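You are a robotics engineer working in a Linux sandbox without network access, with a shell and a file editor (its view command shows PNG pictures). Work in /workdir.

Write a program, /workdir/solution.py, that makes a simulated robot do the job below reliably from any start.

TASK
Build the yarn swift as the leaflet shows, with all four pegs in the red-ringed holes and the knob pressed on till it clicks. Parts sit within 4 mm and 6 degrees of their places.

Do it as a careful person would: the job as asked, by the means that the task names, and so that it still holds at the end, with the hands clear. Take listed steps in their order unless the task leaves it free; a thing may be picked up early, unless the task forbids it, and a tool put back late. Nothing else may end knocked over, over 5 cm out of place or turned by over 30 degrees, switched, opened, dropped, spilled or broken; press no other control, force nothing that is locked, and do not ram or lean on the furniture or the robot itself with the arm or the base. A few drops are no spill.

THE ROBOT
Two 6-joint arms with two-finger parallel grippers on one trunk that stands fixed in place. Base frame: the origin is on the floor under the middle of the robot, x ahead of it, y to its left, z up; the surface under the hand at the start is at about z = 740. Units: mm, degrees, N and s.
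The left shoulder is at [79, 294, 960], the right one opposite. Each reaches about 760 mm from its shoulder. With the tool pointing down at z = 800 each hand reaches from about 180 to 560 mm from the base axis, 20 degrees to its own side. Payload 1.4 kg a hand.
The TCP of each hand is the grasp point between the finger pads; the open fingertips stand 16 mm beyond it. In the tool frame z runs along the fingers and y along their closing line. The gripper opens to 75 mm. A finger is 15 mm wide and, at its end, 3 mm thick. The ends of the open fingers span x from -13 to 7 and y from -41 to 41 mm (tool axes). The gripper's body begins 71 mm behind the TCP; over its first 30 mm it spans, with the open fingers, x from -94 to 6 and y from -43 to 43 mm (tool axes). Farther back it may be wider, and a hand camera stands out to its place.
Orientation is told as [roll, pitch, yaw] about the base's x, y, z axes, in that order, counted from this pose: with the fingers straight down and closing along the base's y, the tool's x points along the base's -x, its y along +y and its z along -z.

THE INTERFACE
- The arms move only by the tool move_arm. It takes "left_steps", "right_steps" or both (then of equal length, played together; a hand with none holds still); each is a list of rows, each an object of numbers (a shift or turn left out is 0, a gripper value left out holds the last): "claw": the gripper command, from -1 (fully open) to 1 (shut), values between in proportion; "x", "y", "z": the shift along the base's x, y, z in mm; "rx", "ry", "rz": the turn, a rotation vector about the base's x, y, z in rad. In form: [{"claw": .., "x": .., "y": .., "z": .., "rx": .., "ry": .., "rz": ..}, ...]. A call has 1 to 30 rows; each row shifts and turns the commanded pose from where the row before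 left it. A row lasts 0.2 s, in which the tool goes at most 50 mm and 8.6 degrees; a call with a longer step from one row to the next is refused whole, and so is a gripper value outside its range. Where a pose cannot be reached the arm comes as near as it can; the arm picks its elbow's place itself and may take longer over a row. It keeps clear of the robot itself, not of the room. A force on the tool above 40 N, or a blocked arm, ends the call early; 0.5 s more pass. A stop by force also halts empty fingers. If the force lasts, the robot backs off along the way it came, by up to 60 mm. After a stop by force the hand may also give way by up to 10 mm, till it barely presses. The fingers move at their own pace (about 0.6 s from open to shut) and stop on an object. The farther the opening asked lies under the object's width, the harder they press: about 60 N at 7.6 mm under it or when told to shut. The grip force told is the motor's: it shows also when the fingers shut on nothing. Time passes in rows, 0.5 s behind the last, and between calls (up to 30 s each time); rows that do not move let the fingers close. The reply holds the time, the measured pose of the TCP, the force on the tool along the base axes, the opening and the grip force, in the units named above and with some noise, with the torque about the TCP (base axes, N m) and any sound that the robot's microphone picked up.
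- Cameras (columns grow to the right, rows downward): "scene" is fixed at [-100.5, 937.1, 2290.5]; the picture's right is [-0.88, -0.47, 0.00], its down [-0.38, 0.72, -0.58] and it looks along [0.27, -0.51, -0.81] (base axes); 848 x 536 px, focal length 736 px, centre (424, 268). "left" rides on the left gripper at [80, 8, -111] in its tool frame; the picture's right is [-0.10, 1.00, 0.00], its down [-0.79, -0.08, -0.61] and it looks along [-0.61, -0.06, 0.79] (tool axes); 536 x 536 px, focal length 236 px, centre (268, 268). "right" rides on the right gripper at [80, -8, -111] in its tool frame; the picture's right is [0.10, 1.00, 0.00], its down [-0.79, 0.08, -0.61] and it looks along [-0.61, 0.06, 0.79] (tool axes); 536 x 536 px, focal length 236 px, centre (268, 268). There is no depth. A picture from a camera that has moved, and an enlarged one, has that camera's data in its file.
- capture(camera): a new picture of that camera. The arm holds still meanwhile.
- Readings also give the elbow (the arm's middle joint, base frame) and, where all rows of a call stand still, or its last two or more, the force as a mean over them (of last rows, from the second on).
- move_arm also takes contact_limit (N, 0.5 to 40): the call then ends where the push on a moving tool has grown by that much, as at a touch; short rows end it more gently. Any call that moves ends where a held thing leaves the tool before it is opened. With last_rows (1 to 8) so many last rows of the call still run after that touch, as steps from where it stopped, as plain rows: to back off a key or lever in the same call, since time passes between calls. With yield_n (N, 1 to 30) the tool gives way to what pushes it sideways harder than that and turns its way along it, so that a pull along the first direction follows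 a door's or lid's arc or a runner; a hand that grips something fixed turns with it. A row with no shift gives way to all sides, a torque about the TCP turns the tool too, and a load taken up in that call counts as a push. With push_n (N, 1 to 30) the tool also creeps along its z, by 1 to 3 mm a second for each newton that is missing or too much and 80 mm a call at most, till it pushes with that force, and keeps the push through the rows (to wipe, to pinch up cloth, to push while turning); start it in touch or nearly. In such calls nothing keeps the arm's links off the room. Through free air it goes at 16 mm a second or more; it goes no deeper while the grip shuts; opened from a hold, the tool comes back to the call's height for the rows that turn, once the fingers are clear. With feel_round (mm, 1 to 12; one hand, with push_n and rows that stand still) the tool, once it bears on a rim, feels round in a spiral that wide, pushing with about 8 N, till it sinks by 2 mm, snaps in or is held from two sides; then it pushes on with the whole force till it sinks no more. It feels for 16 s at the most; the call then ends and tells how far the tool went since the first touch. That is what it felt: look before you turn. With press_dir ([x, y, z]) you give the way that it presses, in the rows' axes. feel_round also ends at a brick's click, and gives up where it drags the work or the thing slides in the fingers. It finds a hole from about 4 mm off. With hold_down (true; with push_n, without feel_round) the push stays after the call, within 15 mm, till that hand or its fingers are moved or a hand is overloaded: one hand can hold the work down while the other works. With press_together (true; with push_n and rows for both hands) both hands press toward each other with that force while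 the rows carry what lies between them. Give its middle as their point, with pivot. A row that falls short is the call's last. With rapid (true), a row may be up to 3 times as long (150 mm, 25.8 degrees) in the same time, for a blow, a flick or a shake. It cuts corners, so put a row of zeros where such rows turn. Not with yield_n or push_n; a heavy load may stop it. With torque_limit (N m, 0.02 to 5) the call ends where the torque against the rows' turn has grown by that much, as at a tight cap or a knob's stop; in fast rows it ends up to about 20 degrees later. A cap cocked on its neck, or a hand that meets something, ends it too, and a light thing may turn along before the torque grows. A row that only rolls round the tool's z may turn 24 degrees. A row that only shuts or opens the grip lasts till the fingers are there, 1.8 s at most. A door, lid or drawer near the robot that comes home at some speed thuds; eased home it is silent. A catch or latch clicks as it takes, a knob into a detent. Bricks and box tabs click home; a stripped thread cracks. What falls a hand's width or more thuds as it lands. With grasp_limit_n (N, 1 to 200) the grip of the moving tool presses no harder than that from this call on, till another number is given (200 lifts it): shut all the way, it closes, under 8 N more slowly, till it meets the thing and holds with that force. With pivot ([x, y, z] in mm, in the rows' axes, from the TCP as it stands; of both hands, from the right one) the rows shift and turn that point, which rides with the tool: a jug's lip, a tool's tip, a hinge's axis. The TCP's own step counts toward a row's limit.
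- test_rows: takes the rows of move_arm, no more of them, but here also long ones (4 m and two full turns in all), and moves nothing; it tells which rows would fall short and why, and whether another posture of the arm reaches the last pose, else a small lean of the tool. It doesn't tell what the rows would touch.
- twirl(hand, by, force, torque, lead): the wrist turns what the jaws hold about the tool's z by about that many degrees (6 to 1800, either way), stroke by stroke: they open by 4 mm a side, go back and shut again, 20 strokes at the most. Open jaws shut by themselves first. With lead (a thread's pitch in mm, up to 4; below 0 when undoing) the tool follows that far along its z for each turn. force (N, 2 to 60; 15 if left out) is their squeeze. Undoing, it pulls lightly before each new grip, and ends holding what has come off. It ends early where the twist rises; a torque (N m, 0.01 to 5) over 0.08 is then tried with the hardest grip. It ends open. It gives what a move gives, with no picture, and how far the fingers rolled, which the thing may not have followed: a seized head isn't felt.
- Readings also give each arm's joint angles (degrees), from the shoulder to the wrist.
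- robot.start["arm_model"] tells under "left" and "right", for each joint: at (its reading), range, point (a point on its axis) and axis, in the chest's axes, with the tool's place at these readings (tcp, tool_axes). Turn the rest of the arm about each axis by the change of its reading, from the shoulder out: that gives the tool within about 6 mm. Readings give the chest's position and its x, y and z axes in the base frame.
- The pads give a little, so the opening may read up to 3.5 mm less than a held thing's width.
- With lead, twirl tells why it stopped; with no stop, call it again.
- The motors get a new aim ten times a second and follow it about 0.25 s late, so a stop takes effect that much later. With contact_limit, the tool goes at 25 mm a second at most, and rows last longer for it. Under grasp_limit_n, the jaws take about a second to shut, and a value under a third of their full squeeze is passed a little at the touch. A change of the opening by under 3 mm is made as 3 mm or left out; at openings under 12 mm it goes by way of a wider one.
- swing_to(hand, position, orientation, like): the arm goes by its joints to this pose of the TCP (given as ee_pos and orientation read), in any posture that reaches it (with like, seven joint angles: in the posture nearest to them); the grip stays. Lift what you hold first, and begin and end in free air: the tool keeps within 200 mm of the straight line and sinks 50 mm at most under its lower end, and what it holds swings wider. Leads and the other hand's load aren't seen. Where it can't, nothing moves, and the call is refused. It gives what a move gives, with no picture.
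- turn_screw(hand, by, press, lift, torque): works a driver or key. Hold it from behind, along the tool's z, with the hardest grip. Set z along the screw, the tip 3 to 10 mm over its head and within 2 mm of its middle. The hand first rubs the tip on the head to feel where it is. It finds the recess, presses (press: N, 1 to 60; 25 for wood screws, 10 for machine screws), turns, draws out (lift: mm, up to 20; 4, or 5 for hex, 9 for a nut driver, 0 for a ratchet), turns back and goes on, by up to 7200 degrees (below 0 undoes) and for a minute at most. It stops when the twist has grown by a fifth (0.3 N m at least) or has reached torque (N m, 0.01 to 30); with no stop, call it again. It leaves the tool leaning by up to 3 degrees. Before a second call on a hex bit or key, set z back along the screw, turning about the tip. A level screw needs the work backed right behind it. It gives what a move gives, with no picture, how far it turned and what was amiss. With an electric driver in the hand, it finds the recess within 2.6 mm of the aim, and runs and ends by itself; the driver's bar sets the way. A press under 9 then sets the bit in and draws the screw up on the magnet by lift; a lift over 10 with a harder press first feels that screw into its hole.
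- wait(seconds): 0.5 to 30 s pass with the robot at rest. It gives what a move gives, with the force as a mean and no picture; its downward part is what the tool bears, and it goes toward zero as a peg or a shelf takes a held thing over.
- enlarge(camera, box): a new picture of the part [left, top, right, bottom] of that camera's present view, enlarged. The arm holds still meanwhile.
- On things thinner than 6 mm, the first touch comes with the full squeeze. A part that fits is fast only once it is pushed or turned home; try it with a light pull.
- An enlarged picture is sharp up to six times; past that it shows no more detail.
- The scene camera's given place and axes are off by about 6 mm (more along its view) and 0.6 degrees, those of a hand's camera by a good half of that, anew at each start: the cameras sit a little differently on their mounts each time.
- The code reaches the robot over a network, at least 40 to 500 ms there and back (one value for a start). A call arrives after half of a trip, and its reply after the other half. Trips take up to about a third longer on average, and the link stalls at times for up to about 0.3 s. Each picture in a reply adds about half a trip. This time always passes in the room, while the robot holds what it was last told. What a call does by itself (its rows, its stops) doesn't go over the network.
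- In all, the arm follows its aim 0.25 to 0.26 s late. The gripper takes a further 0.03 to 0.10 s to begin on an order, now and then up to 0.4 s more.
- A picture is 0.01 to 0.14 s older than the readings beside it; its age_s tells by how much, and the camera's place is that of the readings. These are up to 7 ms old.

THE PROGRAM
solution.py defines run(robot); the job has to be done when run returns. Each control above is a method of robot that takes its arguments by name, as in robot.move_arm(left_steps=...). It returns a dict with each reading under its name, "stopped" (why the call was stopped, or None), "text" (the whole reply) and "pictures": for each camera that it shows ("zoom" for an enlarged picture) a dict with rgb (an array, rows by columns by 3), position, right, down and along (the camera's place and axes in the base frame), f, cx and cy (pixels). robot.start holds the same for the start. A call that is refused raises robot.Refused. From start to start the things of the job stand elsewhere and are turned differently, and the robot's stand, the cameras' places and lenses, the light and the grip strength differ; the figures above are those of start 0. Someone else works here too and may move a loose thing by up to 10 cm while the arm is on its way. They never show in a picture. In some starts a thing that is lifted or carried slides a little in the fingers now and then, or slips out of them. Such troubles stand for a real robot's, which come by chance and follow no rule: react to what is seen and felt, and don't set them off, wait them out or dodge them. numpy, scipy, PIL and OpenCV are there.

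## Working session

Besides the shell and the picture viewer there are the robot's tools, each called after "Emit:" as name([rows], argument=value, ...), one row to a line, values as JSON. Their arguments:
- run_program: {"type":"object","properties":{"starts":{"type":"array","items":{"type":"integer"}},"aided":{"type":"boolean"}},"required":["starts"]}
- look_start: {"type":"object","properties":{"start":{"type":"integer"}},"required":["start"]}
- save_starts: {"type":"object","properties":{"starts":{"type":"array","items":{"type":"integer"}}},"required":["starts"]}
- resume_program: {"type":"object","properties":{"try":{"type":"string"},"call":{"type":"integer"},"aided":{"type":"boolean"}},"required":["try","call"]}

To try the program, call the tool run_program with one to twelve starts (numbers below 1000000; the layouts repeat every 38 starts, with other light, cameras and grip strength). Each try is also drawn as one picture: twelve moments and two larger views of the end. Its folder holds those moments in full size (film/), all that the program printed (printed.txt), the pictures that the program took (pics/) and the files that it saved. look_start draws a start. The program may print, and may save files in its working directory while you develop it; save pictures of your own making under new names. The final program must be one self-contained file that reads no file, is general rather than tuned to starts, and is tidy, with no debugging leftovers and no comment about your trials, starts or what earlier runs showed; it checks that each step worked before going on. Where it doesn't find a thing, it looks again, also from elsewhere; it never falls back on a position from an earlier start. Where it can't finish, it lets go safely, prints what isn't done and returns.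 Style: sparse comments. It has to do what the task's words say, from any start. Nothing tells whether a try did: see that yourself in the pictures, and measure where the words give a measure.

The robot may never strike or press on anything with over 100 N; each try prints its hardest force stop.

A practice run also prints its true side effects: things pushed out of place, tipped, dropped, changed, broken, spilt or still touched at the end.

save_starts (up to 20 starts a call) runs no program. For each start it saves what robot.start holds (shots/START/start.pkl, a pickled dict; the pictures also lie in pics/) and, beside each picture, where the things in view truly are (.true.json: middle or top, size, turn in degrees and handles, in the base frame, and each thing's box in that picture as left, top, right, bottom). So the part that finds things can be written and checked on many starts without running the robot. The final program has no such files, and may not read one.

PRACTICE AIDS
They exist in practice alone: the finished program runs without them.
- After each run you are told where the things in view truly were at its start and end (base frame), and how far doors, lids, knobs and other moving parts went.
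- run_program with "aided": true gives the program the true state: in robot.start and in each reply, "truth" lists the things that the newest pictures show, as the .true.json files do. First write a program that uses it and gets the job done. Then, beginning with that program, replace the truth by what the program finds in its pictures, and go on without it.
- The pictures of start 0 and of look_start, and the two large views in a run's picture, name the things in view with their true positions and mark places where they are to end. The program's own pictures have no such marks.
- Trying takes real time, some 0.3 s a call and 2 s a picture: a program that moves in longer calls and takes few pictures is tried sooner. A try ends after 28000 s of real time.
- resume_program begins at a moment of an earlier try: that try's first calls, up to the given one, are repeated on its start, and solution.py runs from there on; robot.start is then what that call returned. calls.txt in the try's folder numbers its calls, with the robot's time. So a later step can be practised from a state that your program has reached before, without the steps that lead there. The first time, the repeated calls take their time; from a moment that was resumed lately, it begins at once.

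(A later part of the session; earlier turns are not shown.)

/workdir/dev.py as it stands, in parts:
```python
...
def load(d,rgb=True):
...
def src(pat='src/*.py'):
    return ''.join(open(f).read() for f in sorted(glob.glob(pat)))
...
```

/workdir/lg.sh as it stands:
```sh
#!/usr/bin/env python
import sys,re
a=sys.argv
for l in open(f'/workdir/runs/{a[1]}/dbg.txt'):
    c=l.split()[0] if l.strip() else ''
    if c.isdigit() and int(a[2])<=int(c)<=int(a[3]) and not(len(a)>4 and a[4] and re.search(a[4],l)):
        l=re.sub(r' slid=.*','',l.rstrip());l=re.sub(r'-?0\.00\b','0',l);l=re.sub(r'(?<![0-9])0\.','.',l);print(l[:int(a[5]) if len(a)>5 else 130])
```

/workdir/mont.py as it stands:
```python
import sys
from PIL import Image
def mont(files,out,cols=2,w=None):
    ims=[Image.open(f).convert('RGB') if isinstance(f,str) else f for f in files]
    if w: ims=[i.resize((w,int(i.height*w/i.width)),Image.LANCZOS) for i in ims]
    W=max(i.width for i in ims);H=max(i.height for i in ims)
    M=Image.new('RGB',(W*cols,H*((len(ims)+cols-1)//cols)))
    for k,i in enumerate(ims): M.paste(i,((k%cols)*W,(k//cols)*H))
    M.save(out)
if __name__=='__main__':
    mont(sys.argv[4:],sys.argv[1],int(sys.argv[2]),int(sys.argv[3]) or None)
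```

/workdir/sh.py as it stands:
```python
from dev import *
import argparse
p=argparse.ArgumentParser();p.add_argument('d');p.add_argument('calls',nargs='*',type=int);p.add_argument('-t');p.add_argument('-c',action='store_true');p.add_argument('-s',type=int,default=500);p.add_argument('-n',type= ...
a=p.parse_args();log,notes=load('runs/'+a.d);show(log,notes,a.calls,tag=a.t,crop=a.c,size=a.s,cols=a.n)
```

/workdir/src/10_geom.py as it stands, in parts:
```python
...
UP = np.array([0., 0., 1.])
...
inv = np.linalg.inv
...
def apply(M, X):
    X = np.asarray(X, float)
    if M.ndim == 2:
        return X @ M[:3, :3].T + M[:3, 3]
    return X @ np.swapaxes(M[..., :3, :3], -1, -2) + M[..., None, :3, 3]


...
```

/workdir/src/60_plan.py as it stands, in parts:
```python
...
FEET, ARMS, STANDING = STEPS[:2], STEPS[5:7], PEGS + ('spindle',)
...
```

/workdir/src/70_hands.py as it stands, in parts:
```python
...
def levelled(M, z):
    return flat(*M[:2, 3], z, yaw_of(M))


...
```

View /workdir/pics/a.png

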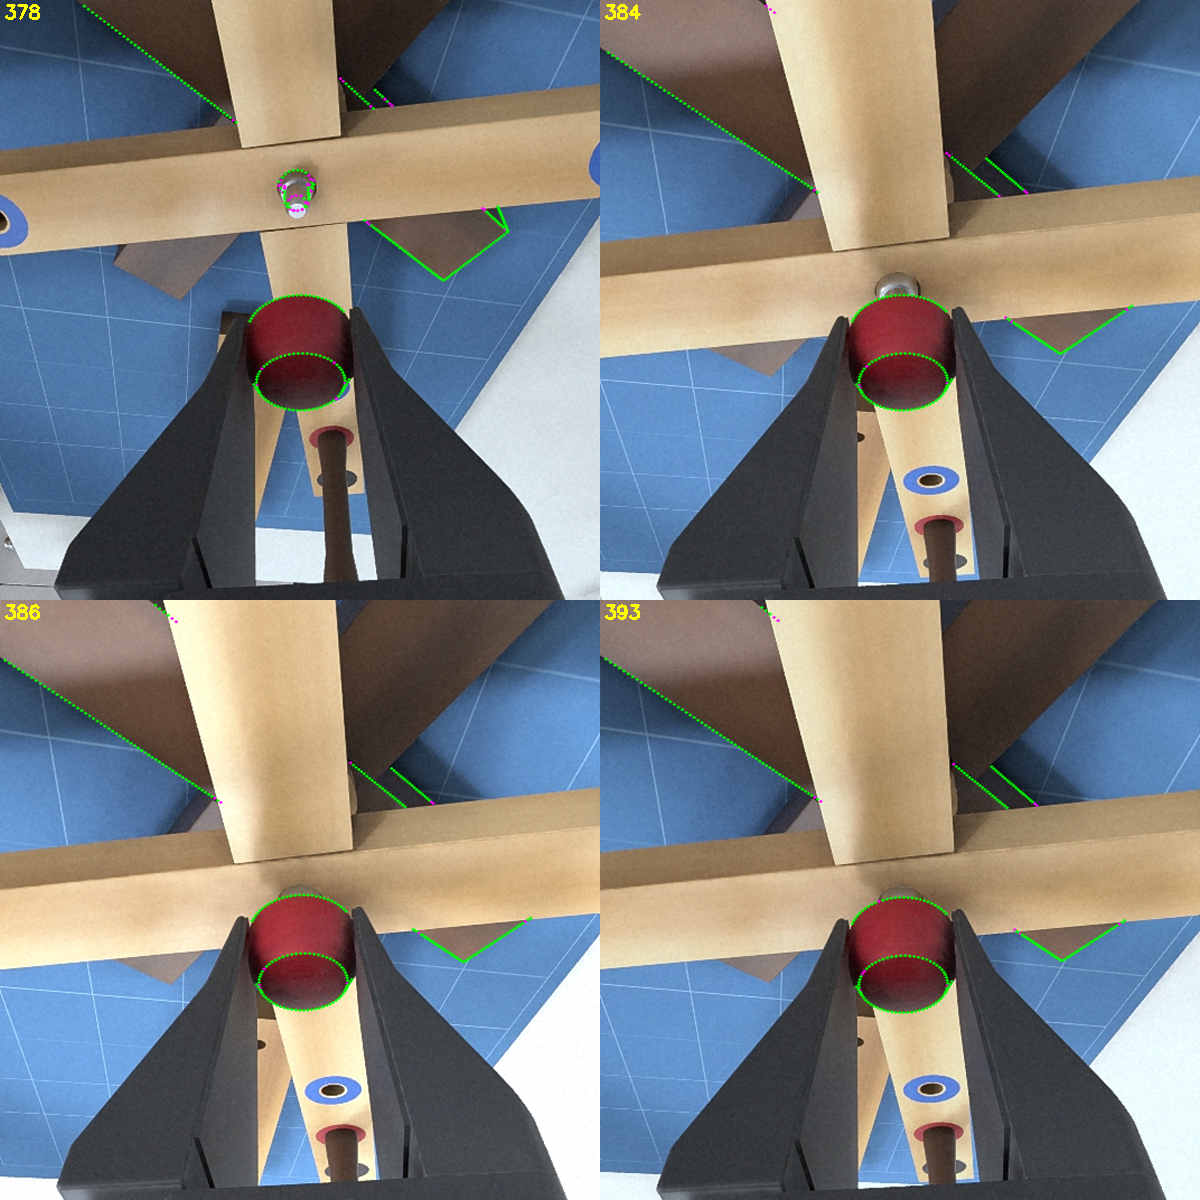

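```bash
cd /workdir && cat dev.py dev_rec.py && sed -n 1,194p src/40_shapes.py
```

```text
import glob,pickle,os,re,json,time,sys
import numpy as np, cv2
from PIL import Image
from mont import mont
np.set_printoptions(precision=2,suppress=True,linewidth=170)
def load(d,rgb=True):
    log,notes=pickle.load(open(d+'/rec.pkl','rb'))
    files=sorted(glob.glob(d+'/pics/*.png'),key=lambda f:int(os.path.basename(f).split('_')[0]))
    files=[f for f in files if not os.path.basename(f).startswith('000_')]
    k=0
    for i,(n,a,r) in enumerate(log):
        for c,p in r.get('pictures',{}).items():
            if i==0: p['file']=f'{d}/pics/000_{c}.png'
            else: p['file']=files[k];k+=1
    return log,notes
def pic(log,i,c=None):
    ps=log[i][2]['pictures'];p=dict(ps[c] if c else list(ps.values())[0])
    p['rgb']=np.array(Image.open(p['file']).convert('RGB'));return p
def src(pat='src/*.py'):
    return ''.join(open(f).read() for f in sorted(glob.glob(pat)))
def draw(f,k=0,s=2,pad=30,size=None):
    m=f.marks[k];v=m['view'];uv=v.project(m['X']@f.M[:3,:3].T+f.M[:3,3])
    lo=np.maximum(uv.min(0)-pad,0).astype(int);hi=np.minimum(uv.max(0)+pad,v.size).astype(int)
    if size: s=size/(hi-lo).max()
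    im=cv2.resize(v.rgb[lo[1]:hi[1],lo[0]:hi[0]],None,fx=s,fy=s,interpolation=cv2.INTER_CUBIC)
    for p,w in zip((uv-lo)*s-.5,m['weight']): cv2.circle(im,tuple(int(x) for x in p*16),16,(0,255,0) if w>.5 else (255,0,255),-1,cv2.LINE_AA,4)
    return Image.fromarray(im)
def show(log,notes,calls,out='pics/a.png',cols=3,size=500,tag=None,crop=False):
    ims=[]
    for c in calls:
        im=pic(log,c)['rgb'];s=size/im.shape[1];lo=np.zeros(2)
        ms=[n['marks'] for n in notes if 'marks' in n and n['marks'][0]==c and (tag is None or tag in n['tag'])]
        if crop and ms:
            uv=ms[0][1];mid=(uv.min(0)+uv.max(0))/2;h=np.ptp(uv,axis=0).max()/2+15;lo=np.maximum(mid-h,0).astype(int);im=im[lo[1]:lo[1]+int(2*h),lo[0]:lo[0]+int(2*h)];s=size/max(im.shape[:2])
        im=cv2.resize(im,None,fx=s,fy=s,interpolation=cv2.INTER_CUBIC)
        for _,uv,w in ms:
            for p,k in zip((uv-lo)*s-.5,w): cv2.circle(im,tuple(int(x) for x in p*16),14,(0,255,0) if k>.5 else (255,0,255),-1,cv2.LINE_AA,4)
        cv2.putText(im,str(c),(4,18),0,.6,(255,255,0),2);ims.append(Image.fromarray(im))
    mont(ims,out,cols)
def restore(G,d,call,log=None,notes=None):
    """job as at the last note before this call, arms read at the call"""
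    if log is None: log,notes=load('runs/'+d)
    class R: pass
    r=R();r.start=log[0][2];j=G['Builder'](r);n=[n for n in notes if n['call']<call and 'state' in n][-1]
    j.things=dict(n['things']);j.done,j.rig.cal.guess,j.rig.cal.x,arms=n['state']
    for h,a in j.rig.arms.items():
        a.q,a.aim,e,a.eye,a.holds,a.grip=arms[h][:6];a.bias,a.stick=e[:6],e[6:]
        for i in range(max(n['call']-8,0),call+1):
            if h+'_ee_pos' in log[i][2]: a.read(log[i][2])
    return j
def survey(G,d):
    """survey views (recentred by truth), true things, and the shift used"""
    log,notes=load('runs/'+d);views=[]
    k=[i for i,n in enumerate(notes) if n['tag']=='truth'][0]
    a,b=notes[k-1]['state'],notes[k]['state']
    B0=a[1]@G['pose'](G['rot'](a[2][3:6]*np.pi/180),a[2][:3]);mid=(np.linalg.inv(B0)@b[1])[:3,3]
    fin=[n for n in notes if n['tag']=='fingers']
    j=restore(G,d,notes[k]['call']+1,log,notes)
    for n in notes[:k]:
        if n['tag']=='survey' and n['view'][2] is not None:
            c,C,info,_=n['view'];p=pic(log,c);h=list(log[c][2]['pictures'])[0]
            v=G['View'](p,G['shifted'](C,-mid),h);v.info=info;arm=j.rig.arms[h];arm.opening=75;v.screens=arm.screens(v.C);views.append(v)
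    j.things=dict(notes[k]['things'])
    return j,views,mid

import pickle, copy, traceback, time
REC=None
class Recorder:
    def __init__(s, robot):
        global REC; REC=s
        s.robot=robot; s.start=robot.start; s.Refused=robot.Refused; s.log=[]; s.notes=[]; s.job=None; s.lines=[]
        s.log.append(('start',{},s.strip(robot.start)))
    def strip(s,r):
        r=dict(r)
        if len(s.log)>1 and not r.get('pictures'): r.pop('truth',None)
        r['pictures']={c:{k:v for k,v in p.items() if k!='rgb'} for c,p in r.get('pictures',{}).items()}
        return r
    def __getattr__(s,name):
        def f(**k):
            t=time.time();r=getattr(s.robot,name)(**k); s.log.append((name,k,dict(s.strip(r),wall=(t,time.time(),time.process_time()))))
            for p in r.get('pictures',{}).values(): p['call']=len(s.log)-1
            if r['stopped'] or 'heard' in r['text'] or 'out of reach' in r['text']: dbg('!!',None,text=" | ".join(l for l in r["text"].splitlines() if not l.startswith(("left_","right_","time","chest")))[:200])
            return r
        return f
    def save(s):
        pickle.dump((s.log,s.notes),open('rec.pkl','wb'));open('dbg.txt','w').write('\n'.join(s.lines)+'\n')
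def dbg(tag,view=None,found=None,**k):
    if REC is None: return
    def f(v):
        if isinstance(v,list) and v and isinstance(v[0],str): return str(v)
        if isinstance(v,(np.ndarray,list)): return '['+' '.join('%.2f'%x for x in np.ravel(v))+']'
        return '%.2f'%v if isinstance(v,(float,np.floating)) else str(v)
    n=dict(tag=tag,call=len(REC.log)-1,k=k)
    s='%d %s'%(n['call'],tag)
    n['time']=REC.log[-1][2].get('time')
    if view is not None: n['view']=(view.picture.get('call'),view.C.copy(),view.info,view.screens);s+=' v%s%s'%(view.picture.get('call'),'' if view.info is not None else '(noloc)')
    if found is not None:
        n['M']=found.M;s+=' sup %.2f/%d'%(found.support,found.count)
        if found.marks: m=found.marks[-1];n['marks']=(m['view'].picture.get('call'),m['view'].project(apply(found.M,m['X'])).astype('f4'),m['weight'].astype('f2'))
    if REC.job is not None:
        j=REC.job;n['things']=dict(j.things);n['state']=(list(j.done),j.rig.cal.guess.copy(),j.rig.cal.x.copy(),{h:(a.q.copy(),a.aim.copy(),np.r_[a.bias,a.stick],a.eye,a.holds,a.grip) for h,a in j.rig.arms.items()})
    REC.notes.append(n);REC.lines.append(s+' '+' '.join(a+'='+f(v) for a,v in k.items()))
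NAMES={'lower swift foot':'lower foot','upper swift foot':'upper foot','swift spindle':'spindle','swift riser':'riser','bearing ring':'ring','lower swift arm':'lower arm','upper swift arm':'upper arm','swift knob':'knob','peg block':'block'}
def from_truth(job,tr):
    b=[t for t in tr if 'board' in t['name']][0];Bt=flat(*b['centre'][:2],746,b['yaw']+90)
    mid=np.round(apply(inv(job.rig.cal.board()),Bt[:3,3])/50)*[50,50,0];things={};pegs=list(PEGS)
    for t in tr:
        n=pegs.pop(0) if t['name']=='swift peg' else NAMES.get(t['name'])
        if n: things[n]=inv(Bt)@flat(*t['centre'][:2],t['centre'][2]-t['size'][2]/2,t['yaw'])
    return mid,things


def box(low, high):
    """A convex solid as rows (normal, offset) with normal . x <= offset inside."""
    return np.c_[np.r_[np.eye(3), -np.eye(3)], np.r_[high, np.negative(low)]]


def hull(points):
    return np.unique(np.round(ConvexHull(points).equations, 4), axis=0) * [1, 1, 1, -1]


def placed(solid, M):
    n = solid[:, :3] @ M[:3, :3].T
    return np.c_[n, solid[:, 3] + n @ M[:3, 3]]


def circle(n):
    a = (np.arange(n) + .5) * 2 * np.pi / n
    return np.c_[np.cos(a), np.sin(a), np.zeros(n)]


def hidden(X, eye, solids, grow):
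    out = np.zeros(len(X), bool)
    for solid in solids:
        room = solid[:, 3] + grow - solid[:, :3] @ eye
        rate = (X - eye) @ solid[:, :3].T
        t = room / np.where(np.abs(rate) < 1e-9, 1e-9, rate)
        out |= np.where(rate < 0, t, 0).max(1) < np.where(rate < 0, 1, np.minimum(t, 1)).min(1)
    return out


class Shape:
    """Edges to be seen and convex solids, in a frame at the middle of the underside."""

    def __init__(self, colour, weight=0., lines=(), circles=(), profile=(), solids=()):
        self.colour, self.weight, self.lines, self.circles = colour, weight, np.array(lines, float), list(circles)
        self.profile, self.solids = np.array(profile, float), list(solids)
        for (r0, z0, _), (r1, z1, _) in zip(self.profile[:-1], self.profile[1:]):
            if z1 > z0:
                self.solids.append(hull(np.r_[circle(20) * r0 + UP * z0, circle(20) * r1 + UP * z1]))
        if len(self.profile):
            r, z = self.profile[:, :2].max(0)
            self.size = np.array([2 * r, 2 * r, z])
        else:
            self.size = np.round(np.ptp(self.lines.reshape(-1, 3), axis=0))
        self.round = len(self.profile) > 0

    def contour(self, eye, step):
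        """Points on the edges and on the outline seen from eye, with their directions."""
        pieces = []

        def line(a, b):
            n = max(1, int(norm(b - a) / step))
            pieces.append((a + (b - a) * (np.arange(n)[:, None] + .5) / n, np.tile(unit(b - a), (n, 1))))

        for a, b in self.lines:
            line(a, b)
        for x, z, r in self.circles:
            e = circle(max(10, int(2 * np.pi * r / step)))
            pieces.append((e * r + [x, 0, z], np.cross(UP, e)))
        slopes = unit(np.diff(self.profile[:, :2], axis=0)[:, ::-1] * [1, -1]) if self.round else ()
        for i in range(1, len(slopes)):
            r, z, crease = self.profile[i]
            e = circle(max(10, int(2 * np.pi * r / step)))
            X = e * r + UP * z
            below, above = [((e * nr + UP * nz) * (eye - X)).sum(1) > 0 for nr, nz in slopes[i - 1:i + 1]]
            shown = (below != above) | (below & (crease > 0))
            pieces.append((X[shown], np.cross(UP, e)[shown]))
        for (nr, nz), (r0, z0, _), (r1, z1, _) in zip(slopes, self.profile[:-1], self.profile[1:]):
            c = (nr * r0 - nz * (eye[2] - z0)) / (nr * norm(eye[:2]) + 1e-9)
            for s in (1, -1):
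                if abs(c) < 1 and z1 > z0:
                    a = np.arctan2(eye[1], eye[0]) + s * np.arccos(c)
                    e = np.array([np.cos(a), np.sin(a), 0])
                    line(e * r0 + UP * z0, e * r1 + UP * z1)
        X, D = [np.concatenate(p) for p in zip(*pieces)]
        seen = ~hidden(X, eye, self.solids, -.12)
        return X[seen], D[seen]


WOOD_WEIGHT = 5.9e-6  # N per cubic mm


def bar(colour, length, width, height, notch=0., up=True, circles=()):
    a, b, n, h = length / 2 - .1, width / 2 - .06, notch / 2, height
    low, mid, top = .2, h / 2 - .2, h - .2
    side = [(-a, low), (a, low), (a, top)] + [(n, top), (n, mid), (-n, mid), (-n, top)] * (notch > 0) + [(-a, top)]
    side = [(x, z if up else h - z) for x, z in side]
    lines = [((x, -b, z), (x, b, z)) for x, z in side]
    lines += [((x, y, z), (u, y, w)) for y in (-b, b) for (x, z), (u, w) in zip(side, side[1:] + side[:1])]
    solids = [box((-a, -b, low), (-n, b, top)), box((n, -b, low), (a, b, top)),
              box((-a, -b, low if up else h - mid), (a, b, mid if up else top))]
    return Shape(colour, length * width * height * WOOD_WEIGHT, lines, circles, solids=solids)


def turned(colour, weight, profile, bore=0.):
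    top = profile[-1][1]
    return Shape(colour, weight, circles=[(0, top, bore / 2)] * (bore > 0), profile=[(0, 0, 0)] + profile + [(0, top, 0)])


RED_HOLE = 155.
RINGS = [(s * x, z, r) for s in (1, -1) for x in (110, RED_HOLE, 200) for z, r in ((18.2, 12.3), (18.2, 6.4), (17.9, 4.9))]
PEGS = ('peg 1', 'peg 2', 'peg 3', 'peg 4')
SHAPES = {
    'lower foot': bar('dark', 240, 40, 24, 41, True, [(0, 11.8, 6.3)]),
    'upper foot': bar('dark', 240, 40, 24, 41, False, [(0, 23.9, 6.4)]),
    'lower arm': bar('light', 440, 32, 18, 33, True, [(0, 8.8, 6.4)] + RINGS),
    'upper arm': bar('light', 440, 32, 18, 33, False, [(0, 17.9, 6.45)] + RINGS),
    'block': bar('light', 250, 50, 20),
    'riser': turned('light', .2, [(21, 0, 1), (21, 9, 1), (16, 14, 1), (16, 24, 1), (19, 27, 1), (19, 30, 1)], 12.4),
    'ring': turned('brass', .6, [(17.7, 0, 1), (17.7, 7.1, 1), (17.5, 8.05, 0)], 12.55),
    'knob': turned('red', .1, [(11, 0, 0), (14, 3, 0), (14, 14, 0), (11, 20, 1), (1, 22, 0)]),
    'spindle': turned('grey', .75, [(4.8, 0, 0), (6, 1.5, 0), (6, 77, 0), (5.4, 78, 1), (4, 78, 0), (4, 87.2, 0), (2.9, 88.9, 1)]),
    'peg': turned('dark', .1, [(3.5, 0, 0), (4.6, 1.5, 0), (4.6, 13, 0), (8.1, 13, 0), (8.1, 16, 0), (6.65, 30, 0), (6.65, 80, 0),
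                           (8.85, 96, 0), (7.05, 102, 1), (1, 104, 0)]),
}
SHAPES.update({name: SHAPES['peg'] for name in PEGS})


def edge_candidates(view, uv, normal, reach):
    """Offsets and strengths of the three clearest edges along each normal."""
    if view.tones is None:
        view.tones = cv2.GaussianBlur((view.rgb.astype('f4') + 20) ** 2.2, (0, 0), .7)
    offsets = np.arange(-reach - 2, reach + 3)
    along = normal[:, ::-1] * [-1, 1]
    points = uv[:, None] + offsets[:, None] * normal[:, None]
    tones = np.mean([sample(view.tones, points + k * along[:, None]) for k in (-1.5, 0, 1.5)], 0)
    slope = (tones[:, 2:] - tones[:, :-2]) / 2
    g = norm(slope, axis=-1)
    a, b, c = g[:, :-2], g[:, 1:-1], g[:, 2:]
    ratio = slope[:, 1:-1] / tones[:, 2:-2] / 2.2
    strength = np.sqrt(ratio.mean(-1) ** 2 + 3 * ratio.var(-1))
    peak = np.where((b > a) & (b >= c), strength, 0)
    where = offsets[2:-2] + np.clip((a - c) / np.minimum(2 * (a - 2 * b + c), -1e-6), -.5, .5)
    best = np.argsort(-peak, 1)[:, :3]
    return np.take_along_axis(where, best, 1), np.take_along_axis(peak, best, 1)


class Fit:
    """A fitted pose. Its support is the share of the edges that were seen, lengthwise and crosswise ones counting alike."""

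    def __init__(self, M, marks):
        self.M, self.marks = M, marks
        weight, lengthwise = [np.concatenate([[]] + [m[key] for m in marks]) for key in ('weight', 'lengthwise')]
        groups = [g for g in (weight[lengthwise > 0], weight[lengthwise == 0]) if len(g) >= 12]
        self.count, self.support = len(weight), np.mean([g.mean() for g in groups] or [0])

    def at_middle(self):
        weights = [m['weight'][(np.abs(m['X'][:, 0]) < 24) & ~m['lengthwise']] for m in self.marks]
        return np.concatenate([[0]] + weights).mean()


def fit(shape, M, spread, views, others=(), reach=4.):
    """The pose near M at which the shape's edges match the views. spread: mm and degrees, or an information matrix."""
    prior = np.diag((np.array(spread) * ([1] * 3 + [DEG] * 3)) ** -2.) if np.ndim(spread) == 1 else spread
    if shape.round:
        prior = prior + 1e5 * np.outer(*[np.r_[0, 0, 0, M[:3, 2]]] * 2)
    first = M
    for width in (reach, max(reach / 2.5, .8), .5):
        marks = []
        for view in views:
            eye = view.C[:3, 3]
            per_mm = view.f / max(60, np.sort(view.depth(apply(M, shape.size * [[.3, 0, 1], [0, 0, .5], [-.3, 0, 1]])))[0])
            X, D = shape.contour(apply(inv(M), eye), max(4 / per_mm, shape.size.max() / 250))
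            P = apply(M, X)
            uv = view.project(P)
            run = view.project(P + D @ M[:3, :3].T) - uv
            ok = view.inside(uv, 4) & (view.depth(P) > 40) & (norm(run, axis=1) > .25 * view.f / view.depth(P))
            ok[ok] = ~(hidden(P[ok], eye, others, -.2) | hidden(P[ok], eye, view.screens, .8))
            if ok.sum() < 4:
                continue
            normal = unit(run[ok])[:, ::-1] * [1, -1]
            soft = max(width * per_mm, 2.5)
            where, strength = edge_candidates(view, uv[ok], normal, int(1.3 * soft + 1))
            marks.append(dict(view=view, X=X[ok], uv=uv[ok], normal=normal, where=where, soft=soft,
                              lengthwise=(np.abs(D[ok, 0]) > .7) & (not shape.round),
                              trust=strength ** 2 / (strength ** 2 + .03 ** 2) * (1 + np.minimum(strength, .2) * 5) / 2))
        for anneal in (.6, .45, .35, .3, .3):
            H, g = prior.copy(), prior @ gap(M, first)
            for m in marks:
                view, P = m['view'], apply(M, m['X'])
                uv, n = view.project(P), m['normal']
                r = ((uv - m['uv']) * n).sum(1)[:, None] - m['where']
                w = m['trust'] * np.exp(-r ** 2 / (2 * (anneal * m['soft']) ** 2))
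                total = w.sum(1) + 1e-9
                m['miss'], m['weight'] = (w * r).sum(1) / total, total / (total + .15)
                G = np.c_[n * view.f, -((uv - view.centre) * n).sum(1)] / view.depth(P)[:, None] @ view.C[:3, :3].T
                J = np.c_[G, np.cross(P - M[:3, 3], G)]
                weight = m['weight'] / (.3 * m['soft']) ** 2 / 4
                H += J.T @ (J * weight[:, None])
                g += J.T @ (weight * m['miss'])
            M = nudged(M, -np.linalg.solve(H, g))
    return Fit(M, marks)
```

```bash
cd /workdir && ls runs/017_start8 | head; ls runs/017_start8/*.json; cat runs/017_start8/printed.txt | head -30; grep -n "stand v" runs/017_start8/dbg.txt | awk '{print $1,$3,$5,$6,$7,$8,$9,$10,$11}' | head -60
```

```text
calls.txt
dbg.txt
film
film.png
pics
printed.txt
rec.pkl
solution.py
Trouble: the knob does not go in
Trouble: the knob does not go in
Trouble: the knob does not go in
Trouble: the knob does not go in
Trouble: the knob does not go in
Trouble: the knob does not go in
Trouble: the knob does not go in
Trouble: the knob does not go in
Trouble: the knob does not go in
Trouble: the knob does not go in
Trouble: the knob does not go in
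Trouble: the knob does not go in
Not done: knob
calls 2095 time 3575.6 cpu 200
70:52 v52 0.83/295 moved=[-0.06 -0.04 -0.03 0.02 0.02 0.03]
72:54 v54 0.82/334 moved=[-0.02 0.03 -0.05 0.03 0.06 -0.01]
76:56 v56 0.83/338 moved=[0.02 0.02 -0.04 0.02 0.05 -0.00]
79:58 v58 0.83/344 moved=[-0.39 0.23 -0.05 0.01 0.05 -0.15]
82:60 v60 0.82/398 moved=[0.09 0.07 -0.08 -0.02 0.02 -0.02]
84:64 v64 0.82/388 moved=[-0.08 -0.04 -0.05 -0.01 0.02 0.01]
97:79 v79 0.72/425 moved=[-0.13 0.12 0.00 0.10 -0.07 -0.05]
99:81 v81 0.76/411 moved=[0.67 -0.36 0.01 0.14 -0.10 -0.00]
111:90 v90 0.74/831 moved=[-0.05 0.08 -0.01 0.19 -0.14 -0.01]
115:92 v92 0.78/413 moved=[-0.11 -0.33 -0.01 0.15 -0.10 0.00]
118:94 v94 0.77/412 moved=[0.05 -0.00 -0.02 0.16 -0.10 0.00]
121:96 v96 0.76/416 moved=[0.02 0.24 -0.01 0.16 -0.11 -0.01]
124:98 v98 0.76/413 moved=[-0.02 0.01 -0.02 0.16 -0.11 -0.00]
126:102 v102 0.77/412 moved=[-0.03 0.03 -0.00 0.11 -0.08 -0.01]
139:117 v117 0.81/374 moved=[-0.75 0.29 0.03 -0.01 -0.04 -0.01]
143:123 v123 0.83/453 moved=[-0.03 0.07 0.04 0.02 -0.05 -0.02]
150:127 v127 0.80/909 moved=[0.18 -0.12 0.07 0.04 -0.08 0.00]
158:132 v132 0.81/907 moved=[0.24 -0.15 0.06 0.05 -0.07 0.01]
162:134 v134 0.82/473 moved=[-0.19 0.11 0.05 0.02 -0.08 -0.01]
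165:136 v136 0.82/437 moved=[0.03 0.05 -0.01 0.13 -0.09 0.03]
167:140 v140 0.83/474 moved=[-0.02 0.11 0.01 0.08 -0.04 0.02]
180:154 v154 0.80/280 moved=[-0.02 -0.11 0.01 0.01 -0.01 -0.03]
184:161 v161 0.80/291 moved=[0.00 0.05 0.02 -0.01 -0.00 0.01]
188:163 v163 0.80/306 moved=[-0.09 0.09 0.01 0.00 0.01 0.03]
191:165 v165 0.82/275 moved=[-0.05 0.02 0.03 0.04 -0.01 -0.01]
193:169 v169 0.82/412 moved=[-0.03 -0.00 0.04 0.01 -0.03 -0.04]
206:184 v184 0.81/142 moved=[0.32 -0.08 0.00 0.00 -0.01 0.02]
210:191 v191 0.82/201 moved=[0.00 -0.03 -0.02 0.00 -0.00 -0.02]
214:193 v193 0.82/223 moved=[-0.01 0.01 -0.02 0.01 -0.01 -0.00]
217:195 v195 0.82/243 moved=[0.02 -0.01 -0.03 0.02 -0.01 0.01]
219:199 v199 0.82/212 moved=[0.03 0.03 -0.01 0.00 -0.01 0.01]
234:217 v217 0.81/90 moved=[-0.16 0.04 0.00 0.00 0.00 0.04]
238:219 v219 0.81/120 moved=[0.03 0.02 0.00 0.01 0.00 0.02]
245:222 v222 0.81/241 moved=[0.00 -0.01 0.01 0.01 0.01 -0.01]
250:224 v224 0.83/124 moved=[-0.06 0.06 0.00 0.00 0.00 0.01]
254:226 v226 0.81/125 moved=[0.11 0.02 0.00 0.01 0.00 0.05]
259:228 v228 0.82/123 moved=[0.04 -0.12 0.01 0.00 0.00 -0.06]
264:230 v230 0.81/124 moved=[0.08 -0.01 0.00 0.00 0.00 -0.02]
269:232 v232 0.83/128 moved=[0.27 -0.48 0.01 0.01 0.00 -0.02]
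272:236 v236 0.81/115 moved=[-0.01 -0.23 0.00 0.01 0.00 -0.06]
421:378 v378 0.80/158 moved=[0.04 0.25 -0.01 0.01 0.01 -0.01]
424:380 v380 0.80/159 moved=[-0.02 0.00 -0.03 0.02 0.00 -0.01]
431:384 v384 0.80/320 moved=[0.04 -0.04 -0.05 0.03 0.01 -0.00]
435:386 v386 0.80/163 moved=[0.01 -0.05 -0.04 0.02 -0.01 -0.01]
440:389 v389 0.80/168 moved=[-0.01 0.05 -0.02 0.01 0.00 0.02]
443:391 v391 0.80/160 moved=[0.03 -0.05 -0.03 0.01 0.00 -0.04]
447:393 v393 0.80/162 moved=[-0.05 -0.02 -0.04 0.02 0.00 0.01]
452:396 v396 0.81/167 moved=[0.05 0.07 -0.02 0.00 0.00 0.04]
455:398 v398 0.80/161 moved=[0.01 -0.05 -0.03 0.01 0.00 -0.03]
464:404 v404 0.80/320 moved=[0.03 -0.02 -0.06 0.03 0.01 -0.00]
468:406 v406 0.80/161 moved=[-0.05 0.03 -0.03 0.02 0.00 -0.01]
473:409 v409 0.80/166 moved=[0.01 0.04 -0.02 0.01 0.00 0.04]
476:411 v411 0.80/160 moved=[-0.02 -0.01 -0.03 0.01 -0.00 -0.01]
480:413 v413 0.79/161 moved=[0.04 -0.04 -0.03 0.02 -0.00 -0.00]
485:416 v416 0.81/165 moved=[-0.02 0.06 -0.02 0.00 0.00 0.01]
488:418 v418 0.80/159 moved=[0.06 -0.04 -0.03 0.02 -0.00 -0.02]
493:420 v420 0.80/321 moved=[0.02 -0.04 -0.06 0.03 0.00 -0.00]
497:422 v422 0.79/162 moved=[-0.05 0.03 -0.04 0.02 0.00 0.00]
502:425 v425 0.80/167 moved=[0.01 0.02 -0.02 0.01 0.00 0.02]
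505:427 v427 0.80/160 moved=[-0.04 0.02 -0.03 0.01 0.00 -0.02]ls: cannot access 'runs/017_start8/*.json': No such file or directory
```

```bash
cd /workdir && cat > t50.py <<'E'
from dev import *
G={};exec(src(),G);globals().update({k:v for k,v in G.items() if k not in('fit','box','draw','pic','load','show')})
d=sys.argv[1]
log,notes=load('runs/'+d)
last=None
for n in notes:
    if 'things' in n and 'spindle' in n['things'] and n['call']>int(sys.argv[2]) and n['call']<int(sys.argv[3]):
        t=n['things']
        if re.match('spindle|built|arms',n['tag']):
            f=levelled(t['upper foot'],0)
            s=apply(inv(f),apply(t['spindle'],[[0,0,0],[0,0,67],[0,0,89.]]))
            a=[apply(inv(f),apply(t[k],UP*9))[:2] for k in ARMS if t[k][2,3]>40]
            print(n['call'],n['tag'],s[:,:2].ravel(),np.ravel(a))
E
python t50.py 017_start8 95 560 | awk 'NR<16 || NR%4==0'; python sh.py 017_start8 117 154 378 389 -t spindle -c -n 4 -s 350
```

```text
102 built spindle [ 0.04 -0.01  0.04 -0.01  0.04 -0.01] []
117 spindle [-0.66  0.22 -0.59  0.23 -0.57  0.23] []
140 built riser [-0.23  0.31  0.11  0.36  0.22  0.37] []
154 spindle [-0.23  0.31  0.11  0.36  0.22  0.37] []
169 built ring [-0.08  0.02 -0.   -0.12  0.02 -0.17] []
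184 spindle [-0.08  0.02 -0.   -0.12  0.02 -0.17] [-3.15 -1.9 ]
199 built lower arm [-0.08  0.02 -0.08  0.02 -0.08  0.02] [-0.09 -0.02]
217 spindle [-0.08  0.02 -0.08  0.02 -0.08  0.02] [ 0.51 -0.04  3.13 -1.71]
217 arms lower arm [-0.08  0.02 -0.08  0.02 -0.08  0.02] [ 0.51 -0.04  3.13 -1.71]
219 arms lower arm [-0.08  0.02 -0.08  0.02 -0.08  0.02] [ 0.95 -0.41  2.69 -1.62]
222 arms lower arm [-0.08  0.02 -0.08  0.02 -0.08  0.02] [ 0.93 -0.44  2.46 -0.57]
224 arms lower arm [-0.08  0.02 -0.08  0.02 -0.08  0.02] [ 1.52 -0.56  1.43 -0.22]
226 arms lower arm [-0.08  0.02 -0.08  0.02 -0.08  0.02] [ 1.74 -0.74  1.38 -0.14]
228 arms lower arm [-0.08  0.02 -0.08  0.02 -0.08  0.02] [ 1.66 -0.74  2.02  0.25]
230 arms lower arm [-0.08  0.02 -0.08  0.02 -0.08  0.02] [ 2.07 -0.49  2.25  0.02]
232 arms lower arm [-0.08  0.02 -0.08  0.02 -0.08  0.02] [ 2.22 -0.59  4.97 -2.79]
254 arms upper arm [-0.08  0.02 -0.08  0.02 -0.08  0.02] [ 2.23 -0.66  2.51 -0.99]
264 built peg 1 [-0.08  0.02 -0.08  0.02 -0.08  0.02] [ 1.97 -0.92  2.25 -1.25]
288 arms lower arm [-0.08  0.02 -0.08  0.02 -0.08  0.02] [ 2.26 -0.68  2.54 -1.01]
309 arms lower arm [-0.08  0.02 -0.08  0.02 -0.08  0.02] [ 2.21 -0.52  2.49 -0.85]
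322 arms lower arm [-0.08  0.02 -0.08  0.02 -0.08  0.02] [ 2.26 -0.7   2.54 -1.03]
330 built peg 3 [-0.08  0.02 -0.08  0.02 -0.08  0.02] [ 2.26 -0.85  2.55 -1.17]
351 arms upper arm [-0.08  0.02 -0.08  0.02 -0.08  0.02] [ 1.68 -0.57  1.96 -0.9 ]
378 spindle [-0.08  0.02 -0.08  0.02 -0.08  0.02] [ 1.58 -0.53  1.86 -0.85]
416 spindle [0.14 0.93 0.19 1.07 0.21 1.12] [ 1.58 -0.53  1.86 -0.85]
465 spindle [0.36 1.23 0.44 1.24 0.46 1.25] [ 1.58 -0.53  1.86 -0.85]
525 built peg 1 [0.4  1.37 0.38 1.42 0.38 1.43] [ 2.15 -0.93  1.92 -1.11]
528 spindle [0.4  1.37 0.38 1.42 0.38 1.43] [ 2.15 -0.93  1.92 -1.11]
```

View /workdir/pics/a.png

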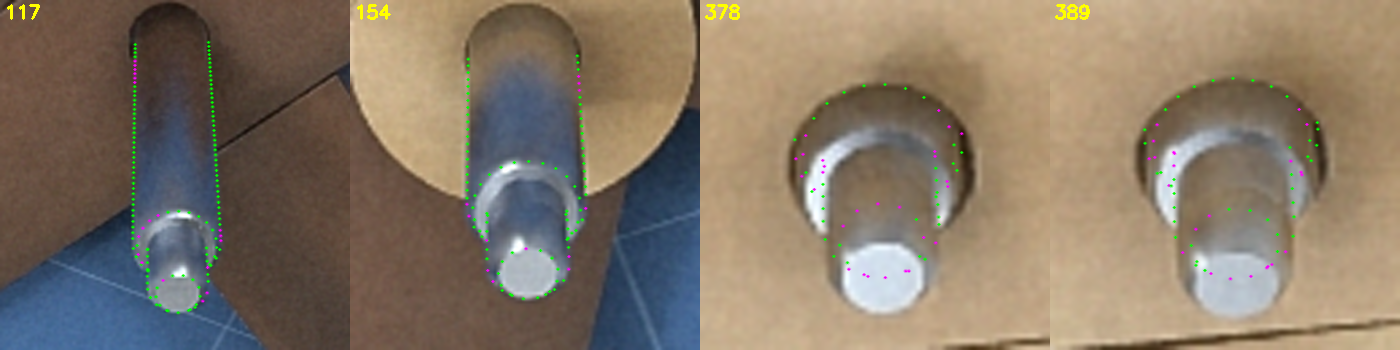

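```bash
cd /workdir && ./lg.sh 017_start17 62 100 "xx" 200 | head -50; python - <<'E'
from dev import *
log,notes=load('runs/017_start17')
for i in range(72,94):
    n,a,r=log[i]
    if 'right_ee_pos' in r: print(i,n,len(a.get('right_steps',[])),np.array(r['right_ee_pos']),np.array(r['right_orientation']),np.array(r['right_contact_force']),np.array(r['right_wrist_torque']),r['right_opening'],np.array(r['right_joint angles']))
print(log[84][2]['text'])
E
```

```text
63 held upper foot v63 sup .83/246 moved=[0 -.03 -.01 -.02 0 .03] n=1
63 stand v63 sup .83/173 moved=[-.01 0 -.04 0 0 0]
63 DEPTH upper foot rim=24.00 miss=[1.21 -1.51 18.20 1.80 2.42 -.33] own=[-1.90 .37]
65 held upper foot v65 sup .83/245 moved=[-.08 -.03 -.05 -.01 -.21 .03] n=1
65 stand v65 sup .84/175 moved=[-.89 .85 -.05 -.01 .01 -.38]
65 DEPTH upper foot rim=24.00 miss=[-.36 -.22 8.10 2.34 2.98 .02] own=[.14 .40]
67 held upper foot v67 sup .81/245 moved=[-.08 -.02 -.03 -.02 -.18 .02] n=1
67 stand v67 sup .80/190 moved=[.80 -1.50 -.02 .09 -.07 .21]
67 DEPTH upper foot rim=24.00 miss=[.59 .05 .42 -.34 -.20 -.20] own=[-.42 -.42]
71 stand v71 sup .78/209 moved=[.19 .30 -.02 .03 -.02 -.18]
71 built upper foot v71 sup .82/281 miss=[-.02 .34 -.29 -.02 -.12 .03]
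71 take spindle hand=right cost=.34 roll=0
75 rest moved=[-.08 -.16 .02 .01 .05 -.09] bias=[-.05 -.06 -.10 0 -.01 0] stick=[.34 1.34 .78 .57 .64 .74]
76 loose spindle v76 sup .62/202 moved=[-.43 .31 0 -.02 0 0]
76 over err=[-6.20 -.73 54.21 -.36 -.37 -.15]
79 loose spindle v79 sup .64/421 moved=[.03 -.03 .01 -.07 -.01 0]
79 at grip miss=[.95 -1.21 -2.34 -.04 .29 .11]
80 shut opening=11.10
81 gripped v81 sup .70/119 moved=[-.35 .02 0 .50 .06 0] grip=[-3.15 .31 71.65]
84 !! text=right joints allow a turn about the tool's z of: [120.0, -120.0] | stops so far: 1, the hardest at 40 N | stopped in row 8 (right hand): the force on the tool passed its limit at 40 N (the 
84 TROUBLE e=the right arm stopped short: stopped in row 8 (right hand): the force on the tool passed its limit at 40 N (the readings are from after the stop); the commanded pose is now the measured o
86 rest moved=[-.02 -.01 -.05 .02 0 -.01] bias=[-.07 .03 -.08 0 -.01 -.04] stick=[.28 1.35 .88 .55 .70 .59]
88 !! text=right joints allow a turn about the tool's z of: [120.0, -120.0] | stops so far: 2, the hardest at 40 N | stopped in row 7 (right hand): the force on the tool passed its limit at 40 N (the 
89 !! text=right joints allow a turn about the tool's z of: [120.0, -120.0] | stops so far: 3, the hardest at 40 N | stopped in row 5 (right hand): the force on the tool passed its limit at 40 N (the 
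89 TROUBLE e=the right arm stopped short: stopped in row 5 (right hand): the force on the tool passed its limit at 40 N (the readings are from after the stop); the commanded pose is now the measured o
91 rest moved=[-.02 0 0 0 .01 -.01] bias=[-.04 .01 -.04 0 0 -.02] stick=[.28 1.35 .88 .55 .70 .59]
93 !! text=right joints allow a turn about the tool's z of: [120.0, -120.0] | stops so far: 4, the hardest at 40 N | stopped in row 5 (right hand): the force on the tool passed its limit at 40 N (the 
94 !! text=right joints allow a turn about the tool's z of: [120.0, -120.0] | stops so far: 5, the hardest at 40 N | stopped in row 4 (right hand): the force on the tool passed its limit at 40 N (the 
94 TROUBLE e=the right arm stopped short: stopped in row 4 (right hand): the force on the tool passed its limit at 40 N (the readings are from after the stop); the commanded pose is now the measured o
96 rest moved=[0 0 0 0 0 0] bias=[-.02 .01 -.02 0 0 -.01] stick=[.28 1.35 .88 .55 .70 .59]
98 !! text=right joints allow a turn about the tool's z of: [120.0, -120.0] | stops so far: 6, the hardest at 40 N | stopped in row 5 (right hand): the force on the tool passed its limit at 40 N (the 
99 !! text=right joints allow a turn about the tool's z of: [120.0, -120.0] | stops so far: 7, the hardest at 40 N | stopped in row 4 (right hand): the force on the tool passed its limit at 40 N (the 
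99 TROUBLE e=the right arm stopped short: stopped in row 4 (right hand): the force on the tool passed its limit at 40 N (the readings are from after the stop); the commanded pose is now the measured o
72 move_arm 0 [ 289.3 -519.5  979.4] [ -4.  -10.  -33.3] [ 2.5 -1.7  0.4] [-0.03 -0.08  0.05] 50.7 [-41.3   9.7   0.   93.4  66.5  92.6  -7.8]
73 move_arm 0 [ 289.3 -519.3  979.2] [ -4.  -10.  -33.4] [ 1.8 -2.1 -0.1] [ 0.02 -0.08  0.12] 50.7 [-41.3   9.6   0.   93.5  66.5  92.6  -7.8]
74 move_arm 13 [ 504.6 -417.2  881.6] [ -1.9 -10.7 -16.2] [ 1.4 -0.7  1.6] [-0.05  0.06  0.02] 25.7 [-14.1  45.2   0.   63.2  61.   92.2   2. ]
75 swing_to 0 [ 504.5 -418.   882.7] [ -1.9 -10.8 -16.2] [-0.4 -0.1 -0.5] [-0.01 -0.02  0.  ] 25.7 [-14.2  45.    0.   63.2  61.   92.3   1.9]
77 move_arm 4 [ 512.3 -418.1  869. ] [ -1.6 -10.6 -16.2] [-4.2  0.4  0.2] [-0.06  0.    0.04] 25.7 [-14.1  47.8   0.   61.5  60.2  92.    2. ]
78 move_arm 8 [ 509.8 -417.2  827.2] [ -1.6 -10.  -16. ] [ 0.5 -0.2  1.2] [-0.02  0.03 -0.05] 25.7 [-14.1  49.7   0.   67.7  52.7  92.    1.9]
80 move_arm 1 [ 509.3 -416.3  826.1] [ -1.6 -10.  -15.9] [-4.4  0.9  1.6] [ 0.01  0.   -0.07] 11.1 [-14.   49.7   0.   68.   52.5  92.    1.9]
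82 move_arm 7 [ 505.3 -416.2  851.1] [ -1.6  -9.4 -16.1] [-1.3  0.6 -3.7] [-0.07 -0.04  0.01] 11.1 [-14.2  47.9   0.   65.3  57.4  91.9   1.9]
83 move_arm 9 [ 581.7 -437.9  984.2] [ -0.9 -30.  -16.5] [-13.9   3.5 -10.4] [-0.46 -1.62  0.05] 11.1 [-14.3  48.9   0.   36.2  65.   92.    1.9]
84 move_arm 29 [ 577.2 -433.9  938.9] [ -0.9 -24.3 -16.3] [ 8.6 -1.8  2.3] [ 0.01  0.   -0.01] 11.1 [-14.1  52.6   0.   38.3  64.8  91.8   2. ]
85 move_arm 0 [ 579.2 -434.8  937.4] [ -0.9 -24.8 -16.4] [ 8.3 -1.7  2. ] [ 0.04  0.03 -0.02] 11.1 [-14.1  52.4   0.   39.2  63.7  91.8   2. ]
86 swing_to 0 [ 579.2 -434.8  937.5] [ -0.9 -24.8 -16.4] [ 8.2 -1.5  1.5] [ 0.    0.03 -0.01] 11.1 [-14.1  52.4   0.   39.2  63.6  91.8   2. ]
87 move_arm 3 [ 581.7 -435.7  936.7] [ -0.8 -25.4 -16.4] [ 6.8 -0.7  1. ] [-0.01  0.05 -0.02] 11.1 [-14.2  52.3   0.   39.7  62.6  91.8   2. ]
88 move_arm 7 [ 583.  -436.3  917.7] [ -0.9 -23.8 -16.4] [ 0.3 -0.2 -1. ] [-0.01  0.    0.  ] 11.1 [-14.2  54.7   0.   39.4  62.2  91.8   2. ]
89 move_arm 5 [ 589.  -438.   930.2] [ -0.8 -25.9 -16.5] [ 0.8 -0.3 -1.4] [-0.01  0.01 -0.02] 11.1 [-14.2  54.4   0.   37.5  62.3  91.8   2. ]
90 move_arm 0 [ 589.3 -438.2  919.4] [ -0.8 -24.9 -16.5] [ 9.1 -2.6  1.2] [0.02 0.03 0.01] 11.1 [-14.2  55.6   0.   37.4  62.   91.8   2. ]
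91 swing_to 0 [ 589.3 -438.2  919.5] [ -0.8 -24.9 -16.5] [ 7.8 -1.3  0.9] [0.02 0.02 0.03] 11.1 [-14.2  55.6   0.   37.5  62.   91.8   2. ]
92 move_arm 3 [ 591.4 -438.6  916.9] [ -0.8 -25.2 -16.5] [ 6.4 -1.4  1.4] [0.01 0.07 0.01] 11.1 [-14.3  55.7   0.   37.9  61.2  91.8   2. ]
93 move_arm 9 [ 584.6 -436.8  883.1] [ -1.  -21.2 -16.4] [ 9.3 -2.4  0.6] [ 0.02  0.05 -0.02] 11.1 [-14.3  58.7   0.   39.1  61.1  91.8   2. ]
time: 197.8
left_ee_pos: [244.2, 511.9, 967.3]
left_orientation: [0.7, -2.3, 41.1]
left_contact_force: [0.7, 1.0, -0.1]
left_wrist_torque: [0.0, 0.0, -0.01]
left_opening: 50.7
left_gripper_force: 0.1
left_joint angles: [-47.7, 9.3, 0.0, 97.0, 71.4, 90.4, -6.7]
left_elbow: [102.0, 347.0, 1220.0]
right_ee_pos: [577.2, -433.9, 938.9]
right_orientation: [-0.9, -24.3, -16.3]
right_contact_force: [8.6, -1.8, 2.3]
right_wrist_torque: [0.01, 0.0, -0.01]
right_opening: 11.1
right_gripper_force: 50.9
right_joint angles: [-14.1, 52.6, 0.0, 38.3, 64.8, 91.8, 2.0]
right_elbow: [282.8, -356.1, 1119.9]
right joints allow a turn about the tool's z of: [120.0, -120.0]
chest position: [-0.0, -0.2, 960.0]
chest axes: [[1.0, 0.0, 0.0], [0.0, 1.0, 0.0], [0.0, 0.0, 1.0]]
stops so far: 1, the hardest at 40 N
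stopped in row 8 (right hand): the force on the tool passed its limit at 40 N (the readings are from after the stop); the commanded pose is now the measured one
```

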